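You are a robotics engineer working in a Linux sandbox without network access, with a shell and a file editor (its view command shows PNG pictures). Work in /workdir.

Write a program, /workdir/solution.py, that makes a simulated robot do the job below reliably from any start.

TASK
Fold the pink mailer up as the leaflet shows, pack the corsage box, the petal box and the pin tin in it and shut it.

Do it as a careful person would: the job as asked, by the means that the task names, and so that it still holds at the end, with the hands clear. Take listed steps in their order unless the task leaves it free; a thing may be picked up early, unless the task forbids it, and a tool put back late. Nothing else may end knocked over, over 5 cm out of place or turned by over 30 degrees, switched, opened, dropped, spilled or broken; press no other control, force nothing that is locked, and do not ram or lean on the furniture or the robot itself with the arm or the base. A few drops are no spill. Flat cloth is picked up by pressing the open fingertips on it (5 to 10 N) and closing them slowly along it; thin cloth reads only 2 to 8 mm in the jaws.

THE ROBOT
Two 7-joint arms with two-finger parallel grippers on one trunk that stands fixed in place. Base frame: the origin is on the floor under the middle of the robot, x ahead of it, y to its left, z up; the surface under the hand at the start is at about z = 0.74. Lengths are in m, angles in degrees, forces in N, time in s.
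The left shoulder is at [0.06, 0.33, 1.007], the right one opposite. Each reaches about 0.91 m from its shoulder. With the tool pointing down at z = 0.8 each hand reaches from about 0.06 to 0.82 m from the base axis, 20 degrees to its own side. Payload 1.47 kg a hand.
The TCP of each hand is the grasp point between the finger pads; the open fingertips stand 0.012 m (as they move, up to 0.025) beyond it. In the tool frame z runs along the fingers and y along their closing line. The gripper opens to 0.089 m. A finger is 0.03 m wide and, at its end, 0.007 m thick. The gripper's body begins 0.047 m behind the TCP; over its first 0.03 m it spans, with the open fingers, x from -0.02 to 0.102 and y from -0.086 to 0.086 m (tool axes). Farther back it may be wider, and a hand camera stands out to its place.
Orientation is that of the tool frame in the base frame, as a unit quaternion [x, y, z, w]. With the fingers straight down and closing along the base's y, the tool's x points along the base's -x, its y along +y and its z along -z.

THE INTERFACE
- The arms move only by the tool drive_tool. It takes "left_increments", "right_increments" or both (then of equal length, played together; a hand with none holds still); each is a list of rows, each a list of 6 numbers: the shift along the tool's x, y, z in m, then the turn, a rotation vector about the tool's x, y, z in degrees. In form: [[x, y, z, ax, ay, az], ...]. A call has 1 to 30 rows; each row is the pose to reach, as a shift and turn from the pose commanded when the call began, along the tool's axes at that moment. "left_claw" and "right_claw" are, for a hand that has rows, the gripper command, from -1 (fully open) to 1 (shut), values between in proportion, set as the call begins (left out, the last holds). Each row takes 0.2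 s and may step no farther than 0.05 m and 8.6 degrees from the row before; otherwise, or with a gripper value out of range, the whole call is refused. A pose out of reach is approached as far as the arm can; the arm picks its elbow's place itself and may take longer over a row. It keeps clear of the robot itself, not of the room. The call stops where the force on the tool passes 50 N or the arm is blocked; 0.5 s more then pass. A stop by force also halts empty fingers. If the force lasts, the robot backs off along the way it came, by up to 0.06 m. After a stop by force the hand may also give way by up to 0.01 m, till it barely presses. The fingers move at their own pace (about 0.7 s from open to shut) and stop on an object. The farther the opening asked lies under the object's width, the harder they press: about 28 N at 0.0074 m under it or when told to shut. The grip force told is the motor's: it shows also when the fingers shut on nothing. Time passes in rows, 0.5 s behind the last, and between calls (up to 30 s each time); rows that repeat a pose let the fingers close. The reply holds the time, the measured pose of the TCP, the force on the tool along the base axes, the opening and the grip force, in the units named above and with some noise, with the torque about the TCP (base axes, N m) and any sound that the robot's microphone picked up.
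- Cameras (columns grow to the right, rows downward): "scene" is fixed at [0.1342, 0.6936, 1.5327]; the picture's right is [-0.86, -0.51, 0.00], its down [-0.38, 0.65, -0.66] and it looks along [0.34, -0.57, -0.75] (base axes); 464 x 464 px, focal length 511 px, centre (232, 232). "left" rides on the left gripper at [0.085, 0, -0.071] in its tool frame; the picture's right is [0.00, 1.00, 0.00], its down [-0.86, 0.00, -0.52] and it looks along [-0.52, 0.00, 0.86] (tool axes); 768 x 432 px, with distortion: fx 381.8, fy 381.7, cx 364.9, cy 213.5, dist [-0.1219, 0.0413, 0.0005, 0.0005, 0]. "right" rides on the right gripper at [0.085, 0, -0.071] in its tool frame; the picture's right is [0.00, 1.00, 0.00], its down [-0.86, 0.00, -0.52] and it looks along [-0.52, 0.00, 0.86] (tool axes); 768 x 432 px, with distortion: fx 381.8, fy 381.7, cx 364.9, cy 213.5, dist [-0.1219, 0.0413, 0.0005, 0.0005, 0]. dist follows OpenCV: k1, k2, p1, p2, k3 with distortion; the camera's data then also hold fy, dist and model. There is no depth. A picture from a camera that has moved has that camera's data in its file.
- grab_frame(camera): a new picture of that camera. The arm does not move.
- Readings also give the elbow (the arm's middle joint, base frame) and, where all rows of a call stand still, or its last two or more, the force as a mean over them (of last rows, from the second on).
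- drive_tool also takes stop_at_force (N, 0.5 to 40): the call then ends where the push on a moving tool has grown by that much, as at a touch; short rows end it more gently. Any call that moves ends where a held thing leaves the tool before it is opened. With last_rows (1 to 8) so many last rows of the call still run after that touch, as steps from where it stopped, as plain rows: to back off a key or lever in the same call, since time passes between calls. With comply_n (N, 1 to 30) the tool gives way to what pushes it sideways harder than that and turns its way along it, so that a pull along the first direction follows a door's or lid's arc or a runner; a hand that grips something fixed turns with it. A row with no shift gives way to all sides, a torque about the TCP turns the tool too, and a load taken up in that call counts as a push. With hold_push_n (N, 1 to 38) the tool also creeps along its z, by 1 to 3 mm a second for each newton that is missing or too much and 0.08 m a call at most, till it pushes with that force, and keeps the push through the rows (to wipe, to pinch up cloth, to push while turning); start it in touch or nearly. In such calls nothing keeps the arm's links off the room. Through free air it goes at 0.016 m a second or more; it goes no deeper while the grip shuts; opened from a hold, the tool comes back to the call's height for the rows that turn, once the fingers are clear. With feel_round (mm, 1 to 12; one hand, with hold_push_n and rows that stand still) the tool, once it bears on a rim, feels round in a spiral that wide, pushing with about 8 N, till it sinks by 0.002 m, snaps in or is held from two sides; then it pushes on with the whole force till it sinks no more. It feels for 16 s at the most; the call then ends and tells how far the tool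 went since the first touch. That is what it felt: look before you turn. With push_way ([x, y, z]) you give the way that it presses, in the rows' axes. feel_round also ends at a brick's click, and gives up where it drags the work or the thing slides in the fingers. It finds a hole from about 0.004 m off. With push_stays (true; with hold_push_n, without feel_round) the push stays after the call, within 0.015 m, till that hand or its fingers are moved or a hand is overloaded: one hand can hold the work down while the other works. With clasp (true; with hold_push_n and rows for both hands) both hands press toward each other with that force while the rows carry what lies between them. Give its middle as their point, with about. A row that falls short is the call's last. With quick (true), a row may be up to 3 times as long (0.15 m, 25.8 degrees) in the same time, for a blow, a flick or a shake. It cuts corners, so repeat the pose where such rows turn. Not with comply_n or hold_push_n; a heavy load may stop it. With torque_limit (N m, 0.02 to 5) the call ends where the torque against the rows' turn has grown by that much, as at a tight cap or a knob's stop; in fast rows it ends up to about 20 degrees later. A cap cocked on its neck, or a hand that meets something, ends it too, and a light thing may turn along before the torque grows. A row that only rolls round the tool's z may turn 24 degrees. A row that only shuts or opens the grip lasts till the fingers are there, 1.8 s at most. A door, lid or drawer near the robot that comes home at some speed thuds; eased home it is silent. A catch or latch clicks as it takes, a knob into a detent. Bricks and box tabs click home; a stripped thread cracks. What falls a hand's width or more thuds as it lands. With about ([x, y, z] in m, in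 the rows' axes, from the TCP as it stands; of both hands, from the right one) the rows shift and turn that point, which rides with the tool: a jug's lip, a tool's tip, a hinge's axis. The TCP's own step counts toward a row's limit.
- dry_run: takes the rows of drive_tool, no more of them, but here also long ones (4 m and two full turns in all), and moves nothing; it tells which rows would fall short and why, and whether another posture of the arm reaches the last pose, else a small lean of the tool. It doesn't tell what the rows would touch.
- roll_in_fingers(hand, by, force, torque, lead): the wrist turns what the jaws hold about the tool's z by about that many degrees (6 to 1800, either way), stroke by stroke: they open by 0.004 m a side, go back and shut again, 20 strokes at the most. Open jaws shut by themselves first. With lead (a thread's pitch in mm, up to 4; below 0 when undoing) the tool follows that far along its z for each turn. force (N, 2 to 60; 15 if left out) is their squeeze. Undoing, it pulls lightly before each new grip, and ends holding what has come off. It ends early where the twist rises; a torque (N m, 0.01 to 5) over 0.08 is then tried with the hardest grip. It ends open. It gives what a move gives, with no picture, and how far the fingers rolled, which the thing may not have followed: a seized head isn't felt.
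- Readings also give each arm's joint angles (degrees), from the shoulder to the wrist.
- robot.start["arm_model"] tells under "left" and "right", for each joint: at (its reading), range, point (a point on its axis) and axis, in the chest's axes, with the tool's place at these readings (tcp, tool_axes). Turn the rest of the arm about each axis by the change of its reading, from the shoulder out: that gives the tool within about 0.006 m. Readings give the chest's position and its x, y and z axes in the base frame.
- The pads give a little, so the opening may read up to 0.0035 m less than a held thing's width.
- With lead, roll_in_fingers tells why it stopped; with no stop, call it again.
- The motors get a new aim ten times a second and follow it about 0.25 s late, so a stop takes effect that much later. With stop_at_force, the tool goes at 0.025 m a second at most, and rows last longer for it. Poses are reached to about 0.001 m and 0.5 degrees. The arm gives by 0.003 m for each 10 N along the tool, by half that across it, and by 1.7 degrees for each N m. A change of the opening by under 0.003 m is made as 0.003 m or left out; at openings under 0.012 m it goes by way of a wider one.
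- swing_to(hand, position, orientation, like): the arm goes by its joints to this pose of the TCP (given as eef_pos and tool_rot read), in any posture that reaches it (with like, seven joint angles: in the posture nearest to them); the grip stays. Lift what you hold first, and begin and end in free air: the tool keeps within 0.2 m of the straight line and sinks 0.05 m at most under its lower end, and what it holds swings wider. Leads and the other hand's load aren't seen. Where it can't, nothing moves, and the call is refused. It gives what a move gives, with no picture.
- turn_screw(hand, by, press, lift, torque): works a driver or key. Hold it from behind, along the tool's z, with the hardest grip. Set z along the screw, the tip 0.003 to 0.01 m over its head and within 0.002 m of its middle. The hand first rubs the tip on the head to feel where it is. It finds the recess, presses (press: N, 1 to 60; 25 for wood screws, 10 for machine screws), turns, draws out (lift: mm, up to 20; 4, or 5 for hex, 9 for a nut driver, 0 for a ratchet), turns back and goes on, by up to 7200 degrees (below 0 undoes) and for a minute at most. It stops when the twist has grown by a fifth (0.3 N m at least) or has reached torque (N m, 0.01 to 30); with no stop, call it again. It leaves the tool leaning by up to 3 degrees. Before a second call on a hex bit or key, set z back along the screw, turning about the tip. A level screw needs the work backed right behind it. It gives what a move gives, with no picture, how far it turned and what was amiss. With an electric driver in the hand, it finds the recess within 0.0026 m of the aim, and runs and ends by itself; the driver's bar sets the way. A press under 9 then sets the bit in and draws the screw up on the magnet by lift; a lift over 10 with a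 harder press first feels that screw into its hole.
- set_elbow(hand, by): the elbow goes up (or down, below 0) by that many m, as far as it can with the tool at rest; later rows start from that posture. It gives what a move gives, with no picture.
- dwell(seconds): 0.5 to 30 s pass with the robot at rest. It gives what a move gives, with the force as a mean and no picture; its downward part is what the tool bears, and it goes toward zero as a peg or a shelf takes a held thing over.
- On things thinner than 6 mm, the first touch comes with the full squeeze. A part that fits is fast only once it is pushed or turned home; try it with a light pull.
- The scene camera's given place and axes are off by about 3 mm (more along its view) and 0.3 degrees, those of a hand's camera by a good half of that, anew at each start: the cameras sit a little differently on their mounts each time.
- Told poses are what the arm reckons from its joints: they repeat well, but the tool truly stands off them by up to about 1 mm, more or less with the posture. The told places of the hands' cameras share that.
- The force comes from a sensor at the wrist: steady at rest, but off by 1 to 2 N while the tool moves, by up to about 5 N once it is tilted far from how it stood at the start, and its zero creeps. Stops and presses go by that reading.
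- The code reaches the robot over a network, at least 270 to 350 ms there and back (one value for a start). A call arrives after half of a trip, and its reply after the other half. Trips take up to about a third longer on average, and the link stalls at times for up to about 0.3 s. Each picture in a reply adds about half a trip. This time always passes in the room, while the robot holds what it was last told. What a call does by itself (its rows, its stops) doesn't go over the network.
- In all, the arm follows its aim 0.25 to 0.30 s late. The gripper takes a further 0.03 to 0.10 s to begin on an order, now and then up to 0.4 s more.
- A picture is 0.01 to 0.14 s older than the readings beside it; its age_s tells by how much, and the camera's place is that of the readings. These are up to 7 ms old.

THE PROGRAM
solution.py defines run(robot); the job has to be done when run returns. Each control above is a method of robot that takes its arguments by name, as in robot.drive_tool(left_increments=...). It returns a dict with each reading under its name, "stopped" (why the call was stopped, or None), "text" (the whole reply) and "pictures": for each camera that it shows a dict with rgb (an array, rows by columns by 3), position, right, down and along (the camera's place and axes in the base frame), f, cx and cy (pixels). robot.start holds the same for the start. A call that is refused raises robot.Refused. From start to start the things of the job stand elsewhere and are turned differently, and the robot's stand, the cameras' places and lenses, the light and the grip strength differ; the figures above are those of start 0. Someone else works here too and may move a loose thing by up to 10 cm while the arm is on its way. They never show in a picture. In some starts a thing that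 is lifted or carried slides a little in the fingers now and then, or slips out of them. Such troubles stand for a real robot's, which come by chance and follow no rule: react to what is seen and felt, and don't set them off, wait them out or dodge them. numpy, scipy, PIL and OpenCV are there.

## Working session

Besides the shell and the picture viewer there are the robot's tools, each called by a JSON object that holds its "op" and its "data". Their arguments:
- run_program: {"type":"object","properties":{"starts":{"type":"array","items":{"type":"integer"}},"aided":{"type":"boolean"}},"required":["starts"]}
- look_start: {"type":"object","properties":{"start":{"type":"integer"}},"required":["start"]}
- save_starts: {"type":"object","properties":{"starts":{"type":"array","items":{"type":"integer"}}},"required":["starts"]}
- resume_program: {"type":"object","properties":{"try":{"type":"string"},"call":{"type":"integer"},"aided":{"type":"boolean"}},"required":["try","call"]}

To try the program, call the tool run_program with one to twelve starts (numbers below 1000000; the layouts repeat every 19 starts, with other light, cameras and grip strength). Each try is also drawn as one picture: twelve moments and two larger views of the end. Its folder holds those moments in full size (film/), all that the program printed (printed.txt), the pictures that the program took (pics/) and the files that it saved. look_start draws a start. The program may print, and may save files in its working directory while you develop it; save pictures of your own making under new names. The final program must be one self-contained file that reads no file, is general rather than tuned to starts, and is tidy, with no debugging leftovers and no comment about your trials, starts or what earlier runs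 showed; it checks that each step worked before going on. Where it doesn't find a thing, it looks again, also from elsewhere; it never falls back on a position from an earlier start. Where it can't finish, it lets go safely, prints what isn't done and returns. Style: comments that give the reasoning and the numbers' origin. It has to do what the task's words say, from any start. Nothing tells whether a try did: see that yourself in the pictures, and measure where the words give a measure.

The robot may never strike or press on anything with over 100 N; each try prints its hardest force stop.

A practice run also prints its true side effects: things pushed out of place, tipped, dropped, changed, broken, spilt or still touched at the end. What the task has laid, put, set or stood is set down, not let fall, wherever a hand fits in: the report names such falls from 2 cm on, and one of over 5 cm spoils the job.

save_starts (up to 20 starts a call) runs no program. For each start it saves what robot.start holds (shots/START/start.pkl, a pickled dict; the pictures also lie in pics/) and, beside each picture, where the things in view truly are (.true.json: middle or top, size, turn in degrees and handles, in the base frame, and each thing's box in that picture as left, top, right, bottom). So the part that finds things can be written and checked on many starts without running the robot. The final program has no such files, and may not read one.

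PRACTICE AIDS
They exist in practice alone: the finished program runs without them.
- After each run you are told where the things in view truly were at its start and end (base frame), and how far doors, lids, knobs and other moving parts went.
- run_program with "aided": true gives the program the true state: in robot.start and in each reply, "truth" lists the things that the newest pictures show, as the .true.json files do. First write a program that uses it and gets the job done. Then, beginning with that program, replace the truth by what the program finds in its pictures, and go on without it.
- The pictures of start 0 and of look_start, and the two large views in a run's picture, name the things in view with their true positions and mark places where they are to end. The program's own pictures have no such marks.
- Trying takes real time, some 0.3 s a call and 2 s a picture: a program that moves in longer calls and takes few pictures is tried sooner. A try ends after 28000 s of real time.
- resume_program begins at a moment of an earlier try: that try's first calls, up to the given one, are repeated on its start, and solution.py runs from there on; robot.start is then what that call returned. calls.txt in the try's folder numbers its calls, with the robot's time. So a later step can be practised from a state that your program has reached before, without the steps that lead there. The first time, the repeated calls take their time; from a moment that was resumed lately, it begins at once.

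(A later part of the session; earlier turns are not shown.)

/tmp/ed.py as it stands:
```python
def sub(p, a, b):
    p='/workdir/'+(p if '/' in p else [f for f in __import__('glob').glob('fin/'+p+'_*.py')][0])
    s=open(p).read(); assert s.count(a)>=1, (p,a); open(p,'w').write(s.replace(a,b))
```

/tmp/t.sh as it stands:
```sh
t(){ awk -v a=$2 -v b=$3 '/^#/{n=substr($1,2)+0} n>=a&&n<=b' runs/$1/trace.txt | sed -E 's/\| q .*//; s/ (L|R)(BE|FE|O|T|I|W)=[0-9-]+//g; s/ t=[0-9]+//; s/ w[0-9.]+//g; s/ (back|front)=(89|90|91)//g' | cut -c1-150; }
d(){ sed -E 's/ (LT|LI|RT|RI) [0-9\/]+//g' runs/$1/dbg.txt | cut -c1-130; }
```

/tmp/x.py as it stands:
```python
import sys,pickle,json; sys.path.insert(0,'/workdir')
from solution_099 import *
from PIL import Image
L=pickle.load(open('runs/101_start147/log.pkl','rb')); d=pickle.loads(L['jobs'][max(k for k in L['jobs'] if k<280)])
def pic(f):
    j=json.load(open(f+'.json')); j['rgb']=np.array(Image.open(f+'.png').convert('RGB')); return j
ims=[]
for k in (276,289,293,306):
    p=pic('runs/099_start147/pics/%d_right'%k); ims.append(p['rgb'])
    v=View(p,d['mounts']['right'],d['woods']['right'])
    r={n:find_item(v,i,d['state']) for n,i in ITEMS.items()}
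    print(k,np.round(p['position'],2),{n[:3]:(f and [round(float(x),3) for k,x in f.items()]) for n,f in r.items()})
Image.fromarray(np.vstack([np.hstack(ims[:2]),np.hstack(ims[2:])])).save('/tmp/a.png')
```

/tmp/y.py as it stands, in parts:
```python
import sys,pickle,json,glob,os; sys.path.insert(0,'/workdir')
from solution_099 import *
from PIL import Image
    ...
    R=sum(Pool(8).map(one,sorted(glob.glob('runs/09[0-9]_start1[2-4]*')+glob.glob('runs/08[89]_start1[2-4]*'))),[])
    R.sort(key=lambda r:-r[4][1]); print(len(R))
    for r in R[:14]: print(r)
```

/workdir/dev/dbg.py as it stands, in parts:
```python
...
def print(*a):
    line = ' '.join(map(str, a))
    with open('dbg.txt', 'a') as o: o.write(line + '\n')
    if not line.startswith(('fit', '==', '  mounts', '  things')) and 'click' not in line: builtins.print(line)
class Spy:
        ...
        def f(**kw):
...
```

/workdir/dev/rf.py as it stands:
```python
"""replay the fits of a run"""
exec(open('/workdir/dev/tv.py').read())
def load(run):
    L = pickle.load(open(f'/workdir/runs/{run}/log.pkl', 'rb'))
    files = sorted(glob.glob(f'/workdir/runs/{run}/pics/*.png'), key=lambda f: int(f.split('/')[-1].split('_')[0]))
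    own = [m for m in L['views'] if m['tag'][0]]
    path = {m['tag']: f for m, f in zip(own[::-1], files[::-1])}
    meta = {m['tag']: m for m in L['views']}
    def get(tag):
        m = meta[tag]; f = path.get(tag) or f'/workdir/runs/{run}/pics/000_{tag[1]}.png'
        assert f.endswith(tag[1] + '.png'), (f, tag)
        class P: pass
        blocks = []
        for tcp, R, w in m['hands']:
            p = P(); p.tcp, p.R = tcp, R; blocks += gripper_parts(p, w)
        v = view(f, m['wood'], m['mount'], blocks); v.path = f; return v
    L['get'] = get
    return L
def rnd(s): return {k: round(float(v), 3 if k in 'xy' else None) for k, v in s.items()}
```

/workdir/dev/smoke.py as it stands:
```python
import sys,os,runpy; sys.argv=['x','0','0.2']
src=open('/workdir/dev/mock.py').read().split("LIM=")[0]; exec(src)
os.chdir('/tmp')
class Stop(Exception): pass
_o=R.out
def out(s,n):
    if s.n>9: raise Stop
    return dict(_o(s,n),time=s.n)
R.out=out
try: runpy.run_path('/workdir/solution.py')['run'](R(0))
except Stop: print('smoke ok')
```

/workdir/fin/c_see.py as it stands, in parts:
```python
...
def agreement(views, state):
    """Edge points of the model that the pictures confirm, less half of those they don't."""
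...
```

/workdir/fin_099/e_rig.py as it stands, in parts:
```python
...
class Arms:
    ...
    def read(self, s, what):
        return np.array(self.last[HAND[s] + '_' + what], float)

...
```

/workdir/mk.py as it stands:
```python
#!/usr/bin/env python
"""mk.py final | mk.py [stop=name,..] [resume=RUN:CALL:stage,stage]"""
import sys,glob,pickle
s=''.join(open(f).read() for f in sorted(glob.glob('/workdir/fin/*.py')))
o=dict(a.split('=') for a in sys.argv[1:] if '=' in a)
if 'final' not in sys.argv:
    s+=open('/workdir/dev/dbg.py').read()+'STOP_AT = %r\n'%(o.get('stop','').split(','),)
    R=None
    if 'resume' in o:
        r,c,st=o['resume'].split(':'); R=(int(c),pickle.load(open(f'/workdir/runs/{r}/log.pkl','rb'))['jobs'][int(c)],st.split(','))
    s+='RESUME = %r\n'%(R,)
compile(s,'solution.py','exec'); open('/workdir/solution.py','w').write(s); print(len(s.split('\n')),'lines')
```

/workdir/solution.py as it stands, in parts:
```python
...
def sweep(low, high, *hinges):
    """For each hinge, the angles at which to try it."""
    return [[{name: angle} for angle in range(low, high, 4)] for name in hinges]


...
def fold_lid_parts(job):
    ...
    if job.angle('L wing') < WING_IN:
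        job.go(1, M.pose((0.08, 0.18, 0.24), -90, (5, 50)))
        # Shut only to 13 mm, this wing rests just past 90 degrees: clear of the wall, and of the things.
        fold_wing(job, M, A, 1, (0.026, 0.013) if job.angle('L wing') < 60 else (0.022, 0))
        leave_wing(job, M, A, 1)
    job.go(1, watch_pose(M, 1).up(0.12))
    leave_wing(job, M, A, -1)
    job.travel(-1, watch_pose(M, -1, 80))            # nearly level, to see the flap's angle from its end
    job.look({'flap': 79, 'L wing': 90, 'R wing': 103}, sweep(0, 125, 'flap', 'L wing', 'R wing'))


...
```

{"op": "resume_program", "data": {"try": "100_start139", "call": 280, "aided": true}}

```text
start 139: the program ran to its end; ended at 705 s after 61 calls; force stops 0; side effects: none; picture: runs/103_start139/film.png
truly, at the start (base frame, m): pink mailer middle [0.49, 0.278, 0.741], turned -69.0 degrees; corsage box middle [0.573, -0.177, 0.756], turned -133.0 degrees; pink mailer inside top [0.494, 0.28, 0.743], turned -69.0 degrees; petal box middle [0.511, -0.119, 0.755], turned -133.0 degrees; pin tin middle [0.449, -0.061, 0.754], turned -133.0 degrees; order board middle [0.511, -0.119, 0.743], turned -133.0 degrees; pink mailer front wall middle [0.404, 0.246, 0.741], turned to 0.0 degrees (shut 90.0, open 0.0); pink mailer left front ear middle [0.359, 0.365, 0.741], turned to -0.0 degrees (shut 90.0, open 0.0); pink mailer right inner wall middle [0.563, 0.088, 0.741], turned to 0.0 degrees (shut 90.0, open 0.0); pink mailer left outer wall middle [0.442, 0.405, 0.741], turned to 0.0 degrees (shut 90.0, open 0.0); pink mailer right front ear middle [0.45, 0.127, 0.741], turned to -0.0 degrees (shut 90.0, open 0.0); pink mailer left wall top middle [0.43, 0.437, 0.741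], turned to 0.0 degrees (shut 90.0, open 0.0); pink mailer right wall top middle [0.551, 0.12, 0.741], turned to 0.0 degrees (shut 90.0, open 0.0); pink mailer left inner wall middle [0.418, 0.469, 0.741], turned to 0.0 degrees (shut 90.0, open 0.0); pink mailer right outer wall middle [0.538, 0.152, 0.741], turned to 0.0 degrees (shut 90.0, open 0.0); pink mailer back wall middle [0.577, 0.311, 0.741], turned to -0.0 degrees (shut 90.0, open 0.0)
truly, at the end (base frame, m): pink mailer left wall top middle [0.452, 0.309, 0.804], turned to 91.3 degrees (shut 90.0, open 0.0); pink mailer left outer wall middle [0.451, 0.312, 0.773], turned to 89.6 degrees (shut 90.0, open 0.0); pink mailer left lid wing middle [0.452, 0.301, 0.779], turned to 89.0 degrees (shut 90.0, open 0.0); pink mailer left inner wall middle [0.452, 0.305, 0.773], turned to 88.0 degrees (shut 90.0, open 0.0); pink mailer right wall top middle [0.453, 0.108, 0.804], turned to 92.9 degrees (shut 90.0, open 0.0); pink mailer lid middle [0.453, 0.208, 0.802], turned to 91.5 degrees (shut 90.0, open 0.0); pink mailer back wall middle [0.513, 0.209, 0.773], turned to 90.7 degrees (shut 90.0, open 0.0); pink mailer right outer wall middle [0.453, 0.105, 0.773], turned to 89.6 degrees (shut 90.0, open 0.0); pink mailer tuck flap middle [0.394, 0.208, 0.772], turned to 88.1 degrees (shut 90.0, open 0.0); pink mailer front wall middle [0.391, 0.208, 0.773], turned to 89.7 degrees (shut 90.0, open 0.0); pink mailer right inner wall middle [0.453, 0.112, 0.773], turned to 86.4 degrees (shut 90.0, open 0.0); pink mailer right lid wing middle [0.454, 0.122, 0.779], turned to 103.1 degrees (shut 90.0, open 0.0); order board middle [0.511, -0.119, 0.743], turned -133.0 degrees
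truly, parts that move: pink mailer front wall turns from 90 (shut) to 0 (open) degrees: 0 at the start, 0 to 160.8 on the way, 89.7 at the end; pink mailer left front ear turns from 90 (shut) to 0 (open) degrees: -0 at the start, -76.6 to 165 on the way, 89.5 at the end; pink mailer right inner wall turns from 90 (shut) to 0 (open) degrees: 0 at the start, 0 to 109 on the way, 86.4 at the end; pink mailer left outer wall turns from 90 (shut) to 0 (open) degrees: 0 at the start, 0 to 90.4 on the way, 89.6 at the end; pink mailer right front ear turns from 90 (shut) to 0 (open) degrees: -0 at the start, -76.6 to 164.6 on the way, 89.5 at the end; pink mailer left wall top turns from 90 (shut) to 0 (open) degrees: 0 at the start, 0 to 99.1 on the way, 91.3 at the end; pink mailer right wall top turns from 90 (shut) to 0 (open) degrees: 0 at the start, 0 to 98.9 on the way, 92.9 at the end; pink mailer left inner wall turns from 90 (shut) to 0 (open) degrees: 0 at the start, 0 to 109.4 on the way, 88 at the end
done
```

```bash
cd /workdir; . /tmp/t.sh; d 103_start139;  awk '/^#/{n=substr($1,2)+0} n>=313&&n<=324' runs/103_start139/trace.txt | sed -E 's/\| l [^|]*//; s/\| [a-zA-Z]+=[^|]*//; s/\| q \[[^]]*\]/q/' | cut -c1-150; cat > /tmp/z.py <<'E'
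exec(open('/workdir/dev/rf.py').read())
L=load(sys.argv[1]); F=[f for f in L['fits'] if len(f['sweeps'])==3][0]
vs=[L['get'](t) for t in F['tags']]; s=F['fit'][0]
for k in ('flap','L wing','R wing'): print('  ',k,*['%d:%d'%(a,agreement(vs,{**s,k:a})) for a in range(0,126,8)])
cv2.imwrite('/tmp/a.png',np.hstack([v.rgb[...,::-1] for v in vs]))
E
python /tmp/z.py 103_start139
```

```text
== fold_lid_parts #280 t=0
fit #285 q=0.93 n=295 err 0.9 -0.4 -1.2
fit #318 q=0.91 n=507 err 1.9 -1.9 -0.6 flap 81/76 LW 91/87 RW 107/104
== shut_lid #318 t=641
== tuck_flap #318 t=641
fit #332 q=0.89 n=214 err 0.2 -1.5 0.8 flap 99/103 RW 107/103
fit #341 q=0.98 n=525 err 0.7 -1.0 -0.1 lid 90/92 flap 81/88 RW 107/103
done
#313 t=636 leave_wing:1683 | r [52, -90, 133] F[0, 0, 0] w45.0 q [-110, -44, 131, 114, 120, 86, -126] ey-129
#314 t=637 leave_wing:1683 | r [39, -85, 133] F[0, 0, 0] w69.8 q [-108, -42, 131, 116, 121, 85, -127] ey-130
#315 t=639 leave_wing:1684 | r [43, -178, 133] F[0, 0, 0] w69.8 q [-113, -40, 126, 123, 113, 94, -132] ey-152
#316 t=641 swing:823 | r [-24, -248, 210] F[0, 0, 0] w69.8 q [-88, -37, 92, 144, 110, 109, -140] ey-151 SWING_TO
#319 t=648 lower_lid:1767 | r [-37, -116, 96] F[0, 0, 0] w0.0 q [-84, -42, 115, 133, 124, 81, -47] ey-112
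#320 t=651 lower_lid:1768 | r [-36, -117, 81] F[0, 0, 0] w0.0 q [-86, -45, 118, 133, 126, 82, -48] ey-104
#321 t=652 lower_lid:1769 | r [-36, -116, 80] F[-3, -3, 12] w0.0 q [-87, -45, 118, 132, 127, 83, -48] ey-103
#322 t=656 lower_lid:1771 | r [-37, -116, 80] F[-1, -2, 9] w0.0 q [-87, -45, 118, 133, 127, 83, -48] ey-103
#323 t=662 lower_lid:1773 | r [-36, -116, 80] F[-1, -1, 9] w0.0 q [-87, -45, 118, 132, 127, 83, -48] ey-103
#324 t=664 lower_lid:1775 | r [-36, -116, 80] F[-1, -2, 10] w0.0 q [-87, -45, 118, 133, 127, 83, -48] ey-103
   flap 0:244 8:246 16:247 24:254 32:255 40:281 48:339 56:291 64:286 72:300 80:352 88:311 96:300 104:302 112:312 120:309
   L wing 0:295 8:291 16:284 24:287 32:308 40:309 48:322 56:321 64:325 72:333 80:346 88:352 96:349 104:339 112:333 120:326
   R wing 0:286 8:287 16:290 24:293 32:296 40:283 48:286 56:287 64:292 72:303 80:310 88:312 96:312 104:346 112:343 120:338
```

View /tmp/a.png

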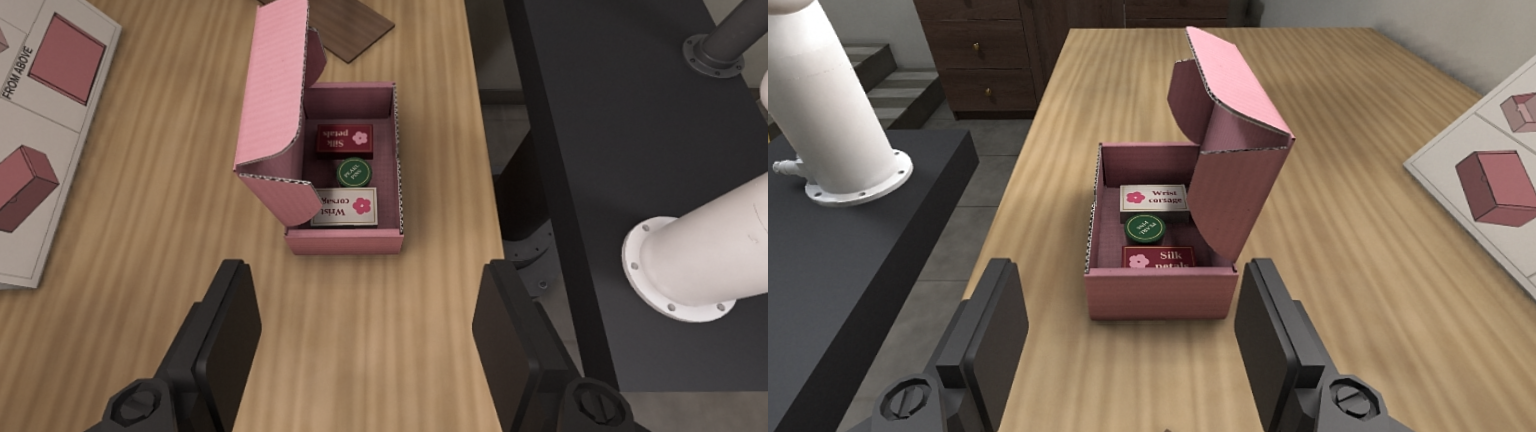

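```bash
cd /workdir; cat > /tmp/e3.py <<'E'
exec(open('/tmp/ed.py').read())
sub('j', """sweep(0, 125, 'flap', 'L wing', 'R wing'))""", """sweep(0, 33, 'flap') + sweep(0, 125, 'L wing', 'R wing'))""")
E
python /tmp/e3.py; python mk.py final; python dev/smoke.py | tail -2; cp solution.py solution_104.py; rm -rf fin_104; cp -r fin fin_104
sed -i 's/solution_099/solution_104/' /tmp/x.py /tmp/y.py; python /tmp/x.py | cut -c1-200; sed -i 's/R.sort(key=lambda r:-r\[4\]\[1\])/R.sort(key=lambda r:r[3])/; s/R\[:14\]/R[:5]/' /tmp/y.py; timeout 500 python /tmp/y.py; python -m pyflakes solution.py 2>&1 | head -3; awk 'length>125' solution.py | wc -l
```

```text
1907 lines
Stopped: the blank or the table's edge was not found. Not done: finding the things, folding the mailer, packing, shutting the mailer.
276 [ 0.47 -0.04  0.97] {'cor': [0.531, -0.099, 0.744, 133.5, 0.963, 1.0, 1.0], 'pet': [0.468, -0.158, 0.744, 134.25, 0.969, 1.0, 1.0], 'pin': [0.407, -0.22, 0.744, 0.0, 0.95, 1.0, 1.0]}
289 [0.32 0.2  0.98] {'cor': [0.445, 0.249, 0.744, 0.0, 0.988, 1.0, 1.0], 'pet': None, 'pin': None}
293 [ 0.4  -0.08  0.97] {'cor': None, 'pet': [0.47, -0.159, 0.744, 135.0, 0.972, 1.0, 1.0], 'pin': [0.408, -0.219, 0.744, 0.0, 0.944, 1.0, 1.0]}
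306 [0.33 0.2  0.98] {'cor': [0.447, 0.249, 0.744, 0.0, 0.988, 1.0, 1.0], 'pet': [0.441, 0.151, 0.744, 0.0, 0.991, 1.0, 1.0], 'pin': None}
263
('088_start128/pics/000_right', np.float64(0.41), np.float64(-0.22), np.float64(0.91), [-0.66, -0.41, -0.07, 0.11], 58, 107)
('088_start123/pics/000_right', np.float64(0.45), np.float64(-0.14), np.float64(0.92), [-0.39, -0.18, 0.13, 0.27], 88, 154)
('088_start127/pics/000_right', np.float64(0.39), np.float64(-0.09), np.float64(0.92), [-0.38, -0.17, 0.14, 0.3], 80, 136)
('088_start125/pics/309_right', np.float64(0.5), np.float64(-0.31), np.float64(0.93), [-0.88, -0.76, -0.12, 0.11], 46, 148)
('088_start125/pics/322_right', np.float64(0.44), np.float64(0.2), np.float64(0.93), [-0.88, -0.78, -0.13, 0.14], 46, 148)
python3.13: No module named pyflakes
0
```

{"op": "run_program", "data": {"starts": [148,149,150,151,152,153,154,155,156,157]}}

```text
start 148: the program ran to its end; ended at 717 s after 341 calls; force stops 0; side effects: none; picture: runs/104_start148/film.png
truly, at the start (base frame, m): pink mailer middle [0.444, 0.236, 0.741], turned -97.0 degrees; corsage box middle [0.436, -0.087, 0.756], turned 35.0 degrees; pink mailer inside top [0.448, 0.236, 0.743], turned -97.0 degrees; petal box middle [0.486, -0.156, 0.755], turned 35.0 degrees; pin tin middle [0.535, -0.225, 0.754], turned 35.0 degrees; order board middle [0.486, -0.156, 0.743], turned 35.0 degrees; pink mailer right inner wall middle [0.418, 0.034, 0.741], turned to 0.0 degrees (shut 90.0, open 0.0); pink mailer right wall top middle [0.422, 0.068, 0.741], turned to 0.0 degrees (shut 90.0, open 0.0); pink mailer right outer wall middle [0.427, 0.102, 0.741], turned to 0.0 degrees (shut 90.0, open 0.0); pink mailer front wall middle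 [0.352, 0.248, 0.741], turned to 0.0 degrees (shut 90.0, open 0.0); pink mailer right front ear middle [0.337, 0.122, 0.741], turned to -0.0 degrees (shut 90.0, open 0.0); pink mailer back wall middle [0.537, 0.224, 0.741], turned to -0.0 degrees (shut 90.0, open 0.0); pink mailer right back ear middle [0.519, 0.098, 0.741], turned to 0.0 degrees (shut 90.0, open 0.0); pink mailer left outer wall middle [0.462, 0.37, 0.741], turned to 0.0 degrees (shut 90.0, open 0.0); pink mailer left front ear middle [0.37, 0.374, 0.741], turned to -0.0 degrees (shut 90.0, open 0.0); pink mailer lid middle [0.627, 0.212, 0.741], turned to -0.0 degrees (shut 90.0, open 0.0)
truly, at the end (base frame, m): pink mailer left wall top middle [0.444, 0.308, 0.805], turned to 88.0 degrees (shut 90.0, open 0.0); pink mailer left outer wall middle [0.444, 0.311, 0.773], turned to 89.6 degrees (shut 90.0, open 0.0); pink mailer left inner wall middle [0.444, 0.304, 0.774], turned to 91.3 degrees (shut 90.0, open 0.0); pink mailer right wall top middle [0.443, 0.107, 0.804], turned to 92.7 degrees (shut 90.0, open 0.0); pink mailer lid middle [0.444, 0.207, 0.802], turned to 91.5 degrees (shut 90.0, open 0.0); pink mailer right outer wall middle [0.443, 0.104, 0.773], turned to 89.6 degrees (shut 90.0, open 0.0); pink mailer tuck flap middle [0.385, 0.208, 0.772], turned to 88.1 degrees (shut 90.0, open 0.0); pink mailer front wall middle [0.382, 0.208, 0.773], turned to 89.7 degrees (shut 90.0, open 0.0); pink mailer back wall middle [0.505, 0.207, 0.773], turned to 90.7 degrees (shut 90.0, open 0.0); pink mailer right inner wall middle [0.443, 0.111, 0.773], turned to 86.7 degrees (shut 90.0, open 0.0); pink mailer right lid wing middle [0.444, 0.121, 0.779], turned to 103.2 degrees (shut 90.0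, open 0.0); order board middle [0.486, -0.156, 0.743], turned 35.0 degrees
truly, parts that move: pink mailer right inner wall turns from 90 (shut) to 0 (open) degrees: 0 at the start, 0 to 107.8 on the way, 86.7 at the end; pink mailer right wall top turns from 90 (shut) to 0 (open) degrees: 0 at the start, 0 to 99.4 on the way, 92.7 at the end; pink mailer right outer wall turns from 90 (shut) to 0 (open) degrees: 0 at the start, -0.6 to 90.4 on the way, 89.6 at the end; pink mailer front wall turns from 90 (shut) to 0 (open) degrees: 0 at the start, 0 to 161.3 on the way, 89.7 at the end; pink mailer right front ear turns from 90 (shut) to 0 (open) degrees: -0 at the start, -78.4 to 167.4 on the way, 89.5 at the end; pink mailer back wall turns from 90 (shut) to 0 (open) degrees: -0 at the start, -0.2 to 163.4 on the way, 90.7 at the end; pink mailer right back ear turns from 90 (shut) to 0 (open) degrees: 0 at the start, -41.5 to 155.6 on the way, 89.6 at the end; pink mailer left outer wall turns from 90 (shut) to 0 (open) degrees: 0 at the start, 0 to 90.4 on the way, 89.6 at the end
The mailer is folded, packed and shut.

start 149: the program ran to its end; ended at 726 s after 348 calls; force stops 0; side effects: none; picture: runs/104_start149/film.png
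truly, at the start (base frame, m): pink mailer middle [0.447, 0.142, 0.741], turned -112.0 degrees; corsage box middle [0.571, -0.187, 0.756], turned -1.0 degrees; pink mailer inside top [0.45, 0.141, 0.743], turned -112.0 degrees; petal box middle [0.569, -0.272, 0.755], turned -1.0 degrees; pin tin middle [0.567, -0.357, 0.754], turned -1.0 degrees; pink mailer front wall middle [0.361, 0.177, 0.741], turned to 0.0 degrees (shut 90.0, open 0.0); pink mailer back wall middle [0.533, 0.107, 0.741], turned to -0.0 degrees (shut 90.0, open 0.0); pink mailer right outer wall middle [0.397, 0.017, 0.741], turned to 0.0 degrees (shut 90.0, open 0.0); pink mailer left outer wall middle [0.497, 0.267, 0.741], turned to 0.0 degrees (shut 90.0, open 0.0); pink mailer right front ear middle [0.314, 0.058, 0.741], turned to -0.0 degrees (shut 90.0, open 0.0); pink mailer right back ear middle [0.484, -0.01, 0.741], turned to 0.0 degrees (shut 90.0, open 0.0); pink mailer left front ear middle [0.409, 0.294, 0.741], turned to -0.0 degrees (shut 90.0, open 0.0); pink mailer left back ear middle [0.579, 0.226, 0.741], turned to 0.0 degrees (shut 90.0, open 0.0); pink mailer right wall top middle [0.384, -0.016, 0.741], turned to 0.0 degrees (shut 90.0, open 0.0); pink mailer left wall top middle [0.51, 0.3, 0.741], turned to 0.0 degrees (shut 90.0, open 0.0); pink mailer lid middle [0.618, 0.074, 0.741], turned to 0.0 degrees (shut 90.0, open 0.0)
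truly, at the end (base frame, m): pink mailer middle [0.446, 0.207, 0.741], turned -90.0 degrees; pink mailer left wall top middle [0.447, 0.308, 0.805], turned to 90.3 degrees (shut 90.0, open 0.0); pink mailer left outer wall middle [0.447, 0.311, 0.773], turned to 89.6 degrees (shut 90.0, open 0.0); pink mailer left inner wall middle [0.447, 0.304, 0.773], turned to 89.1 degrees (shut 90.0, open 0.0); pink mailer right wall top middle [0.445, 0.107, 0.804], turned to 92.6 degrees (shut 90.0, open 0.0); pink mailer lid middle [0.447, 0.207, 0.802], turned to 91.5 degrees (shut 90.0, open 0.0); pink mailer right outer wall middle [0.445, 0.104, 0.773], turned to 89.6 degrees (shut 90.0, open 0.0); pink mailer back wall middle [0.507, 0.207, 0.773], turned to 90.7 degrees (shut 90.0, open 0.0); pink mailer tuck flap middle [0.387, 0.208, 0.772], turned to 88.1 degrees (shut 90.0, open 0.0); pink mailer front wall middle [0.384, 0.208, 0.773], turned to 89.7 degrees (shut 90.0, open 0.0); pink mailer right inner wall middle [0.445, 0.111, 0.773], turned to 86.8 degrees (shut 90.0, open 0.0); pink mailer right lid wing middle [0.446, 0.121, 0.779], turned to 103.2 degrees (shut 90.0, open 0.0); order board middle [0.569, -0.272, 0.743], turned -1.0 degrees
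truly, parts that move: pink mailer front wall turns from 90 (shut) to 0 (open) degrees: 0 at the start, 0 to 161 on the way, 89.7 at the end; pink mailer back wall turns from 90 (shut) to 0 (open) degrees: -0 at the start, -0.2 to 163.1 on the way, 90.7 at the end; pink mailer right outer wall turns from 90 (shut) to 0 (open) degrees: 0 at the start, -0.6 to 90.4 on the way, 89.6 at the end; pink mailer left outer wall turns from 90 (shut) to 0 (open) degrees: 0 at the start, 0 to 90.4 on the way, 89.6 at the end; pink mailer right front ear turns from 90 (shut) to 0 (open) degrees: -0 at the start, -77.3 to 162.8 on the way, 89.5 at the end; pink mailer right back ear turns from 90 (shut) to 0 (open) degrees: 0 at the start, -78.8 to 159.4 on the way, 89.6 at the end; pink mailer left front ear turns from 90 (shut) to 0 (open) degrees: -0 at the start, -77.3 to 162.8 on the way, 89.5 at the end; pink mailer left back ear turns from 90 (shut) to 0 (open) degrees: 0 at the start, -78.8 to 154.5 on the way, 89.5 at the end
The mailer is folded, packed and shut.

start 150: the program ran to its end; ended at 771 s after 375 calls; force stops 1, the hardest at 50 N; side effects: none; picture: runs/104_start150/film.png
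truly, at the start (base frame, m): pink mailer middle [0.394, -0.008, 0.741], turned -124.0 degrees; corsage box middle [0.385, -0.398, 0.756], turned 121.0 degrees; pink mailer inside top [0.398, -0.01, 0.743], turned -124.0 degrees; petal box middle [0.458, -0.355, 0.755], turned 121.0 degrees; pin tin middle [0.531, -0.311, 0.754], turned 121.0 degrees; pink mailer back wall middle [0.472, -0.06, 0.741], turned to -0.0 degrees (shut 90.0, open 0.0); pink mailer left back ear middle [0.541, 0.047, 0.741], turned to 0.0 degrees (shut 90.0, open 0.0); pink mailer lid middle [0.548, -0.11, 0.741], turned to 0.0 degrees (shut 90.0, open 0.0); pink mailer left outer wall middle [0.469, 0.104, 0.741], turned to 0.0 degrees (shut 90.0, open 0.0); pink mailer right back ear middle [0.4, -0.165, 0.741], turned to 0.0 degrees (shut 90.0, open 0.0); pink mailer left lid wing middle [0.613, -0.014, 0.741], turned to 0.0 degrees (shut 90.0, open 0.0); pink mailer front wall middle [0.317, 0.043, 0.741], turned to 0.0 degrees (shut 90.0, open 0.0); pink mailer right outer wall middle [0.32, -0.121, 0.741], turned to 0.0 degrees (shut 90.0, open 0.0); pink mailer left wall top middle [0.488, 0.133, 0.741], turned to 0.0 degrees (shut 90.0, open 0.0); pink mailer right lid wing middle [0.485, -0.207, 0.741], turned to 0.0 degrees (shut 90.0, open 0.0); pink mailer left front ear middle [0.388, 0.149, 0.741], turned to -0.0 degrees (shut 90.0, open 0.0)
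truly, at the end (base frame, m): pink mailer middle [0.442, 0.206, 0.741], turned -90.0 degrees; pink mailer left wall top middle [0.441, 0.306, 0.804], turned to 92.0 degrees (shut 90.0, open 0.0); pink mailer left outer wall middle [0.441, 0.31, 0.773], turned to 89.6 degrees (shut 90.0, open 0.0); pink mailer left lid wing middle [0.442, 0.298, 0.779], turned to 89.0 degrees (shut 90.0, open 0.0); pink mailer left inner wall middle [0.441, 0.302, 0.773], turned to 87.3 degrees (shut 90.0, open 0.0); pink mailer right wall top middle [0.442, 0.106, 0.804], turned to 92.6 degrees (shut 90.0, open 0.0); pink mailer lid middle [0.443, 0.206, 0.802], turned to 91.5 degrees (shut 90.0, open 0.0); pink mailer right outer wall middle [0.442, 0.102, 0.773], turned to 89.6 degrees (shut 90.0, open 0.0); pink mailer back wall middle [0.503, 0.206, 0.773], turned to 90.7 degrees (shut 90.0, open 0.0); pink mailer tuck flap middle [0.383, 0.206, 0.772], turned to 88.1 degrees (shut 90.0, open 0.0); pink mailer front wall middle [0.38, 0.206, 0.773], turned to 89.7 degrees (shut 90.0, open 0.0); pink mailer right inner wall middle [0.442, 0.11, 0.773], turned to 86.8 degrees (shut 90.0, open 0.0); pink mailer right lid wing middle [0.443, 0.119, 0.779], turned to 103.2 degrees (shut 90.0, open 0.0); order board middle [0.458, -0.355, 0.743], turned 121.0 degrees
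truly, parts that move: pink mailer back wall turns from 90 (shut) to 0 (open) degrees: -0 at the start, -0.2 to 163.1 on the way, 90.7 at the end; pink mailer left back ear turns from 90 (shut) to 0 (open) degrees: 0 at the start, -78.8 to 159.4 on the way, 89.6 at the end; pink mailer lid turns from 90 (shut) to 0 (open) degrees: 0 at the start, -77.8 to 91.5 on the way, 91.5 at the end; pink mailer left outer wall turns from 90 (shut) to 0 (open) degrees: 0 at the start, 0 to 90.4 on the way, 89.6 at the end; pink mailer right back ear turns from 90 (shut) to 0 (open) degrees: 0 at the start, -41.2 to 156.5 on the way, 89.6 at the end; pink mailer left lid wing turns from 90 (shut) to 0 (open) degrees: 0 at the start, 0 to 164.1 on the way, 89 at the end; pink mailer front wall turns from 90 (shut) to 0 (open) degrees: 0 at the start, 0 to 162 on the way, 89.7 at the end; pink mailer right outer wall turns from 90 (shut) to 0 (open) degrees: 0 at the start, -0.3 to 90.4 on the way, 89.6 at the end
creasing the front wall: stopped in row 30 (left hand): the force on the tool passed its limit at 50 N (the readings are from after the stop); the commanded pose is now the measured one; looking again
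creasing the front wall: trying again
The mailer is folded, packed and shut.

start 151: the program ran to its end; ended at 683 s after 344 calls; force stops 0; side effects: none; picture: runs/104_start151/film.png
truly, at the start (base frame, m): pink mailer middle [0.408, 0.145, 0.741], turned -70.0 degrees; corsage box middle [0.47, -0.239, 0.756], turned -132.0 degrees; pink mailer inside top [0.412, 0.147, 0.743], turned -70.0 degrees; petal box middle [0.407, -0.183, 0.755], turned -132.0 degrees; pin tin middle [0.343, -0.127, 0.754], turned -132.0 degrees; pink mailer back wall middle [0.495, 0.177, 0.741], turned to -0.0 degrees (shut 90.0, open 0.0); pink mailer right outer wall middle [0.454, 0.018, 0.741], turned to 0.0 degrees (shut 90.0, open 0.0); pink mailer front wall middle [0.321, 0.114, 0.741], turned to 0.0 degrees (shut 90.0, open 0.0); pink mailer right back ear middle [0.537, 0.057, 0.741], turned to 0.0 degrees (shut 90.0, open 0.0); pink mailer right wall top middle [0.466, -0.014, 0.741], turned to 0.0 degrees (shut 90.0, open 0.0); pink mailer lid middle [0.581, 0.208, 0.741], turned to 0.0 degrees (shut 90.0, open 0.0); pink mailer left outer wall middle [0.362, 0.272, 0.741], turned to 0.0 degrees (shut 90.0, open 0.0); pink mailer left back ear middle [0.451, 0.296, 0.741], turned to 0.0 degrees (shut 90.0, open 0.0); pink mailer right front ear middle [0.365, -0.006, 0.741], turned to -0.0 degrees (shut 90.0, open 0.0); pink mailer right lid wing middle [0.622, 0.1, 0.741], turned to 0.0 degrees (shut 90.0, open 0.0); pink mailer right inner wall middle [0.477, -0.047, 0.741], turned to 0.0 degrees (shut 90.0, open 0.0)
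truly, at the end (base frame, m): pink mailer middle [0.446, 0.204, 0.741], turned -88.0 degrees; pink mailer left wall top middle [0.443, 0.304, 0.804], turned to 90.8 degrees (shut 90.0, open 0.0); pink mailer left outer wall middle [0.443, 0.307, 0.773], turned to 89.6 degrees (shut 90.0, open 0.0); pink mailer left lid wing middle [0.444, 0.296, 0.779], turned to 89.1 degrees (shut 90.0, open 0.0); pink mailer left inner wall middle [0.443, 0.3, 0.773], turned to 88.6 degrees (shut 90.0, open 0.0); pink mailer right wall top middle [0.448, 0.104, 0.804], turned to 92.4 degrees (shut 90.0, open 0.0); pink mailer lid middle [0.446, 0.204, 0.802], turned to 91.5 degrees (shut 90.0, open 0.0); pink mailer back wall middle [0.507, 0.206, 0.773], turned to 90.7 degrees (shut 90.0, open 0.0); pink mailer right outer wall middle [0.448, 0.1, 0.773], turned to 89.6 degrees (shut 90.0, open 0.0); pink mailer tuck flap middle [0.387, 0.202, 0.772], turned to 88.1 degrees (shut 90.0, open 0.0); pink mailer front wall middle [0.384, 0.202, 0.773], turned to 89.7 degrees (shut 90.0, open 0.0); pink mailer right inner wall middle [0.448, 0.108, 0.773], turned to 86.9 degrees (shut 90.0, open 0.0); pink mailer right lid wing middle [0.449, 0.117, 0.779], turned to 103.1 degrees (shut 90.0, open 0.0); order board middle [0.407, -0.183, 0.743], turned -132.0 degrees
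truly, parts that move: pink mailer back wall turns from 90 (shut) to 0 (open) degrees: -0 at the start, -0 to 155.1 on the way, 90.7 at the end; pink mailer right outer wall turns from 90 (shut) to 0 (open) degrees: 0 at the start, 0 to 90.4 on the way, 89.6 at the end; pink mailer front wall turns from 90 (shut) to 0 (open) degrees: 0 at the start, 0 to 160.9 on the way, 89.7 at the end; pink mailer right back ear turns from 90 (shut) to 0 (open) degrees: 0 at the start, -24.8 to 155.5 on the way, 89.6 at the end; pink mailer right wall top turns from 90 (shut) to 0 (open) degrees: 0 at the start, 0 to 99 on the way, 92.4 at the end; pink mailer lid turns from 90 (shut) to 0 (open) degrees: 0 at the start, -68.6 to 91.5 on the way, 91.5 at the end; pink mailer left outer wall turns from 90 (shut) to 0 (open) degrees: 0 at the start, 0 to 90.4 on the way, 89.6 at the end; pink mailer left back ear turns from 90 (shut) to 0 (open) degrees: 0 at the start, -51.2 to 154.2 on the way, 89.5 at the end
The mailer is folded, packed and shut.

start 152: the program ran to its end; ended at 684 s after 339 calls; force stops 0; side effects: none; picture: runs/104_start152/film.png
truly, at the start (base frame, m): pink mailer middle [0.419, 0.2, 0.741], turned -79.0 degrees; corsage box middle [0.517, -0.177, 0.756], turned -90.0 degrees; pink mailer inside top [0.423, 0.201, 0.743], turned -79.0 degrees; petal box middle [0.432, -0.177, 0.755], turned -90.0 degrees; pin tin middle [0.347, -0.177, 0.754], turned -90.0 degrees; pink mailer back wall middle [0.511, 0.217, 0.741], turned to -0.0 degrees (shut 90.0, open 0.0); pink mailer right outer wall middle [0.444, 0.067, 0.741], turned to 0.0 degrees (shut 90.0, open 0.0); pink mailer front wall middle [0.328, 0.183, 0.741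], turned to 0.0 degrees (shut 90.0, open 0.0); pink mailer right back ear middle [0.533, 0.092, 0.741], turned to 0.0 degrees (shut 90.0, open 0.0); pink mailer right wall top middle [0.45, 0.033, 0.741], turned to 0.0 degrees (shut 90.0, open 0.0); pink mailer right front ear middle [0.352, 0.058, 0.741], turned to -0.0 degrees (shut 90.0, open 0.0); pink mailer right inner wall middle [0.456, -0.001, 0.741], turned to 0.0 degrees (shut 90.0, open 0.0); pink mailer left outer wall middle [0.394, 0.333, 0.741], turned to 0.0 degrees (shut 90.0, open 0.0); pink mailer lid middle [0.6, 0.234, 0.741], turned to 0.0 degrees (shut 90.0, open 0.0); pink mailer left back ear middle [0.486, 0.342, 0.741], turned to 0.0 degrees (shut 90.0, open 0.0); order board middle [0.432, -0.177, 0.743], turned -90.0 degrees
truly, at the end (base frame, m): pink mailer left wall top middle [0.448, 0.307, 0.804], turned to 93.2 degrees (shut 90.0, open 0.0); pink mailer left outer wall middle [0.448, 0.31, 0.773], turned to 89.6 degrees (shut 90.0, open 0.0); pink mailer left lid wing middle [0.449, 0.299, 0.779], turned to 89.0 degrees (shut 90.0, open 0.0); pink mailer left inner wall middle [0.448, 0.303, 0.773], turned to 86.2 degrees (shut 90.0, open 0.0); pink mailer right wall top middle [0.451, 0.107, 0.804], turned to 92.3 degrees (shut 90.0, open 0.0); pink mailer lid middle [0.45, 0.207, 0.802], turned to 91.5 degrees (shut 90.0, open 0.0); pink mailer right outer wall middle [0.451, 0.103, 0.773], turned to 89.6 degrees (shut 90.0, open 0.0); pink mailer back wall middle [0.51, 0.208, 0.773], turned to 90.7 degrees (shut 90.0, open 0.0); pink mailer tuck flap middle [0.391, 0.206, 0.772], turned to 88.1 degrees (shut 90.0, open 0.0); pink mailer front wall middle [0.388, 0.206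, 0.773], turned to 89.7 degrees (shut 90.0, open 0.0); pink mailer right inner wall middle [0.451, 0.111, 0.773], turned to 87.1 degrees (shut 90.0, open 0.0); pink mailer right lid wing middle [0.451, 0.12, 0.779], turned to 103.1 degrees (shut 90.0, open 0.0); order board middle [0.432, -0.177, 0.743], turned -90.0 degrees
truly, parts that move: pink mailer back wall turns from 90 (shut) to 0 (open) degrees: -0 at the start, -0 to 162 on the way, 90.7 at the end; pink mailer right outer wall turns from 90 (shut) to 0 (open) degrees: 0 at the start, -0.2 to 90.4 on the way, 89.6 at the end; pink mailer front wall turns from 90 (shut) to 0 (open) degrees: 0 at the start, 0 to 160.4 on the way, 89.7 at the end; pink mailer right back ear turns from 90 (shut) to 0 (open) degrees: 0 at the start, -36.5 to 154.9 on the way, 89.6 at the end; pink mailer right wall top turns from 90 (shut) to 0 (open) degrees: 0 at the start, 0 to 98.9 on the way, 92.3 at the end; pink mailer right front ear turns from 90 (shut) to 0 (open) degrees: -0 at the start, -75.3 to 166.7 on the way, 89.5 at the end; pink mailer right inner wall turns from 90 (shut) to 0 (open) degrees: 0 at the start, 0 to 109.6 on the way, 87.1 at the end; pink mailer left outer wall turns from 90 (shut) to 0 (open) degrees: 0 at the start, 0 to 90.4 on the way, 89.6 at the end
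The mailer is folded, packed and shut.

start 153: the program ran to its end; ended at 686 s after 342 calls; force stops 0; side effects: none; picture: runs/104_start153/film.png
truly, at the start (base frame, m): pink mailer middle [0.343, 0.181, 0.741], turned -123.0 degrees; corsage box middle [0.448, -0.217, 0.756], turned 93.0 degrees; pink mailer inside top [0.346, 0.179, 0.743], turned -123.0 degrees; petal box middle [0.533, -0.214, 0.755], turned 93.0 degrees; pin tin middle [0.618, -0.21, 0.754], turned 93.0 degrees; order board middle [0.533, -0.214, 0.743], turned 93.0 degrees; pink mailer right lid wing middle [0.436, -0.017, 0.741], turned to 0.0 degrees (shut 90.0, open 0.0); pink mailer right back ear middle [0.351, 0.024, 0.741], turned to 0.0 degrees (shut 90.0, open 0.0); pink mailer tuck flap middle [0.571, 0.032, 0.741], turned to -0.0 degrees (shut 90.0, open 0.0); pink mailer back wall middle [0.421, 0.13, 0.741], turned to -0.0 degrees (shut 90.0, open 0.0); pink mailer left back ear middle [0.489, 0.238, 0.741], turned to 0.0 degrees (shut 90.0, open 0.0); pink mailer left outer wall middle [0.417, 0.294, 0.741], turned to 0.0 degrees (shut 90.0, open 0.0); pink mailer lid middle [0.498, 0.08, 0.741], turned to 0.0 degrees (shut 90.0, open 0.0); pink mailer left wall top middle [0.436, 0.323, 0.741], turned to 0.0 degrees (shut 90.0, open 0.0); pink mailer right inner wall middle [0.232, 0.01, 0.741], turned to 0.0 degrees (shut 90.0, open 0.0); pink mailer right wall top middle [0.25, 0.038, 0.741], turned to 0.0 degrees (shut 90.0, open 0.0)
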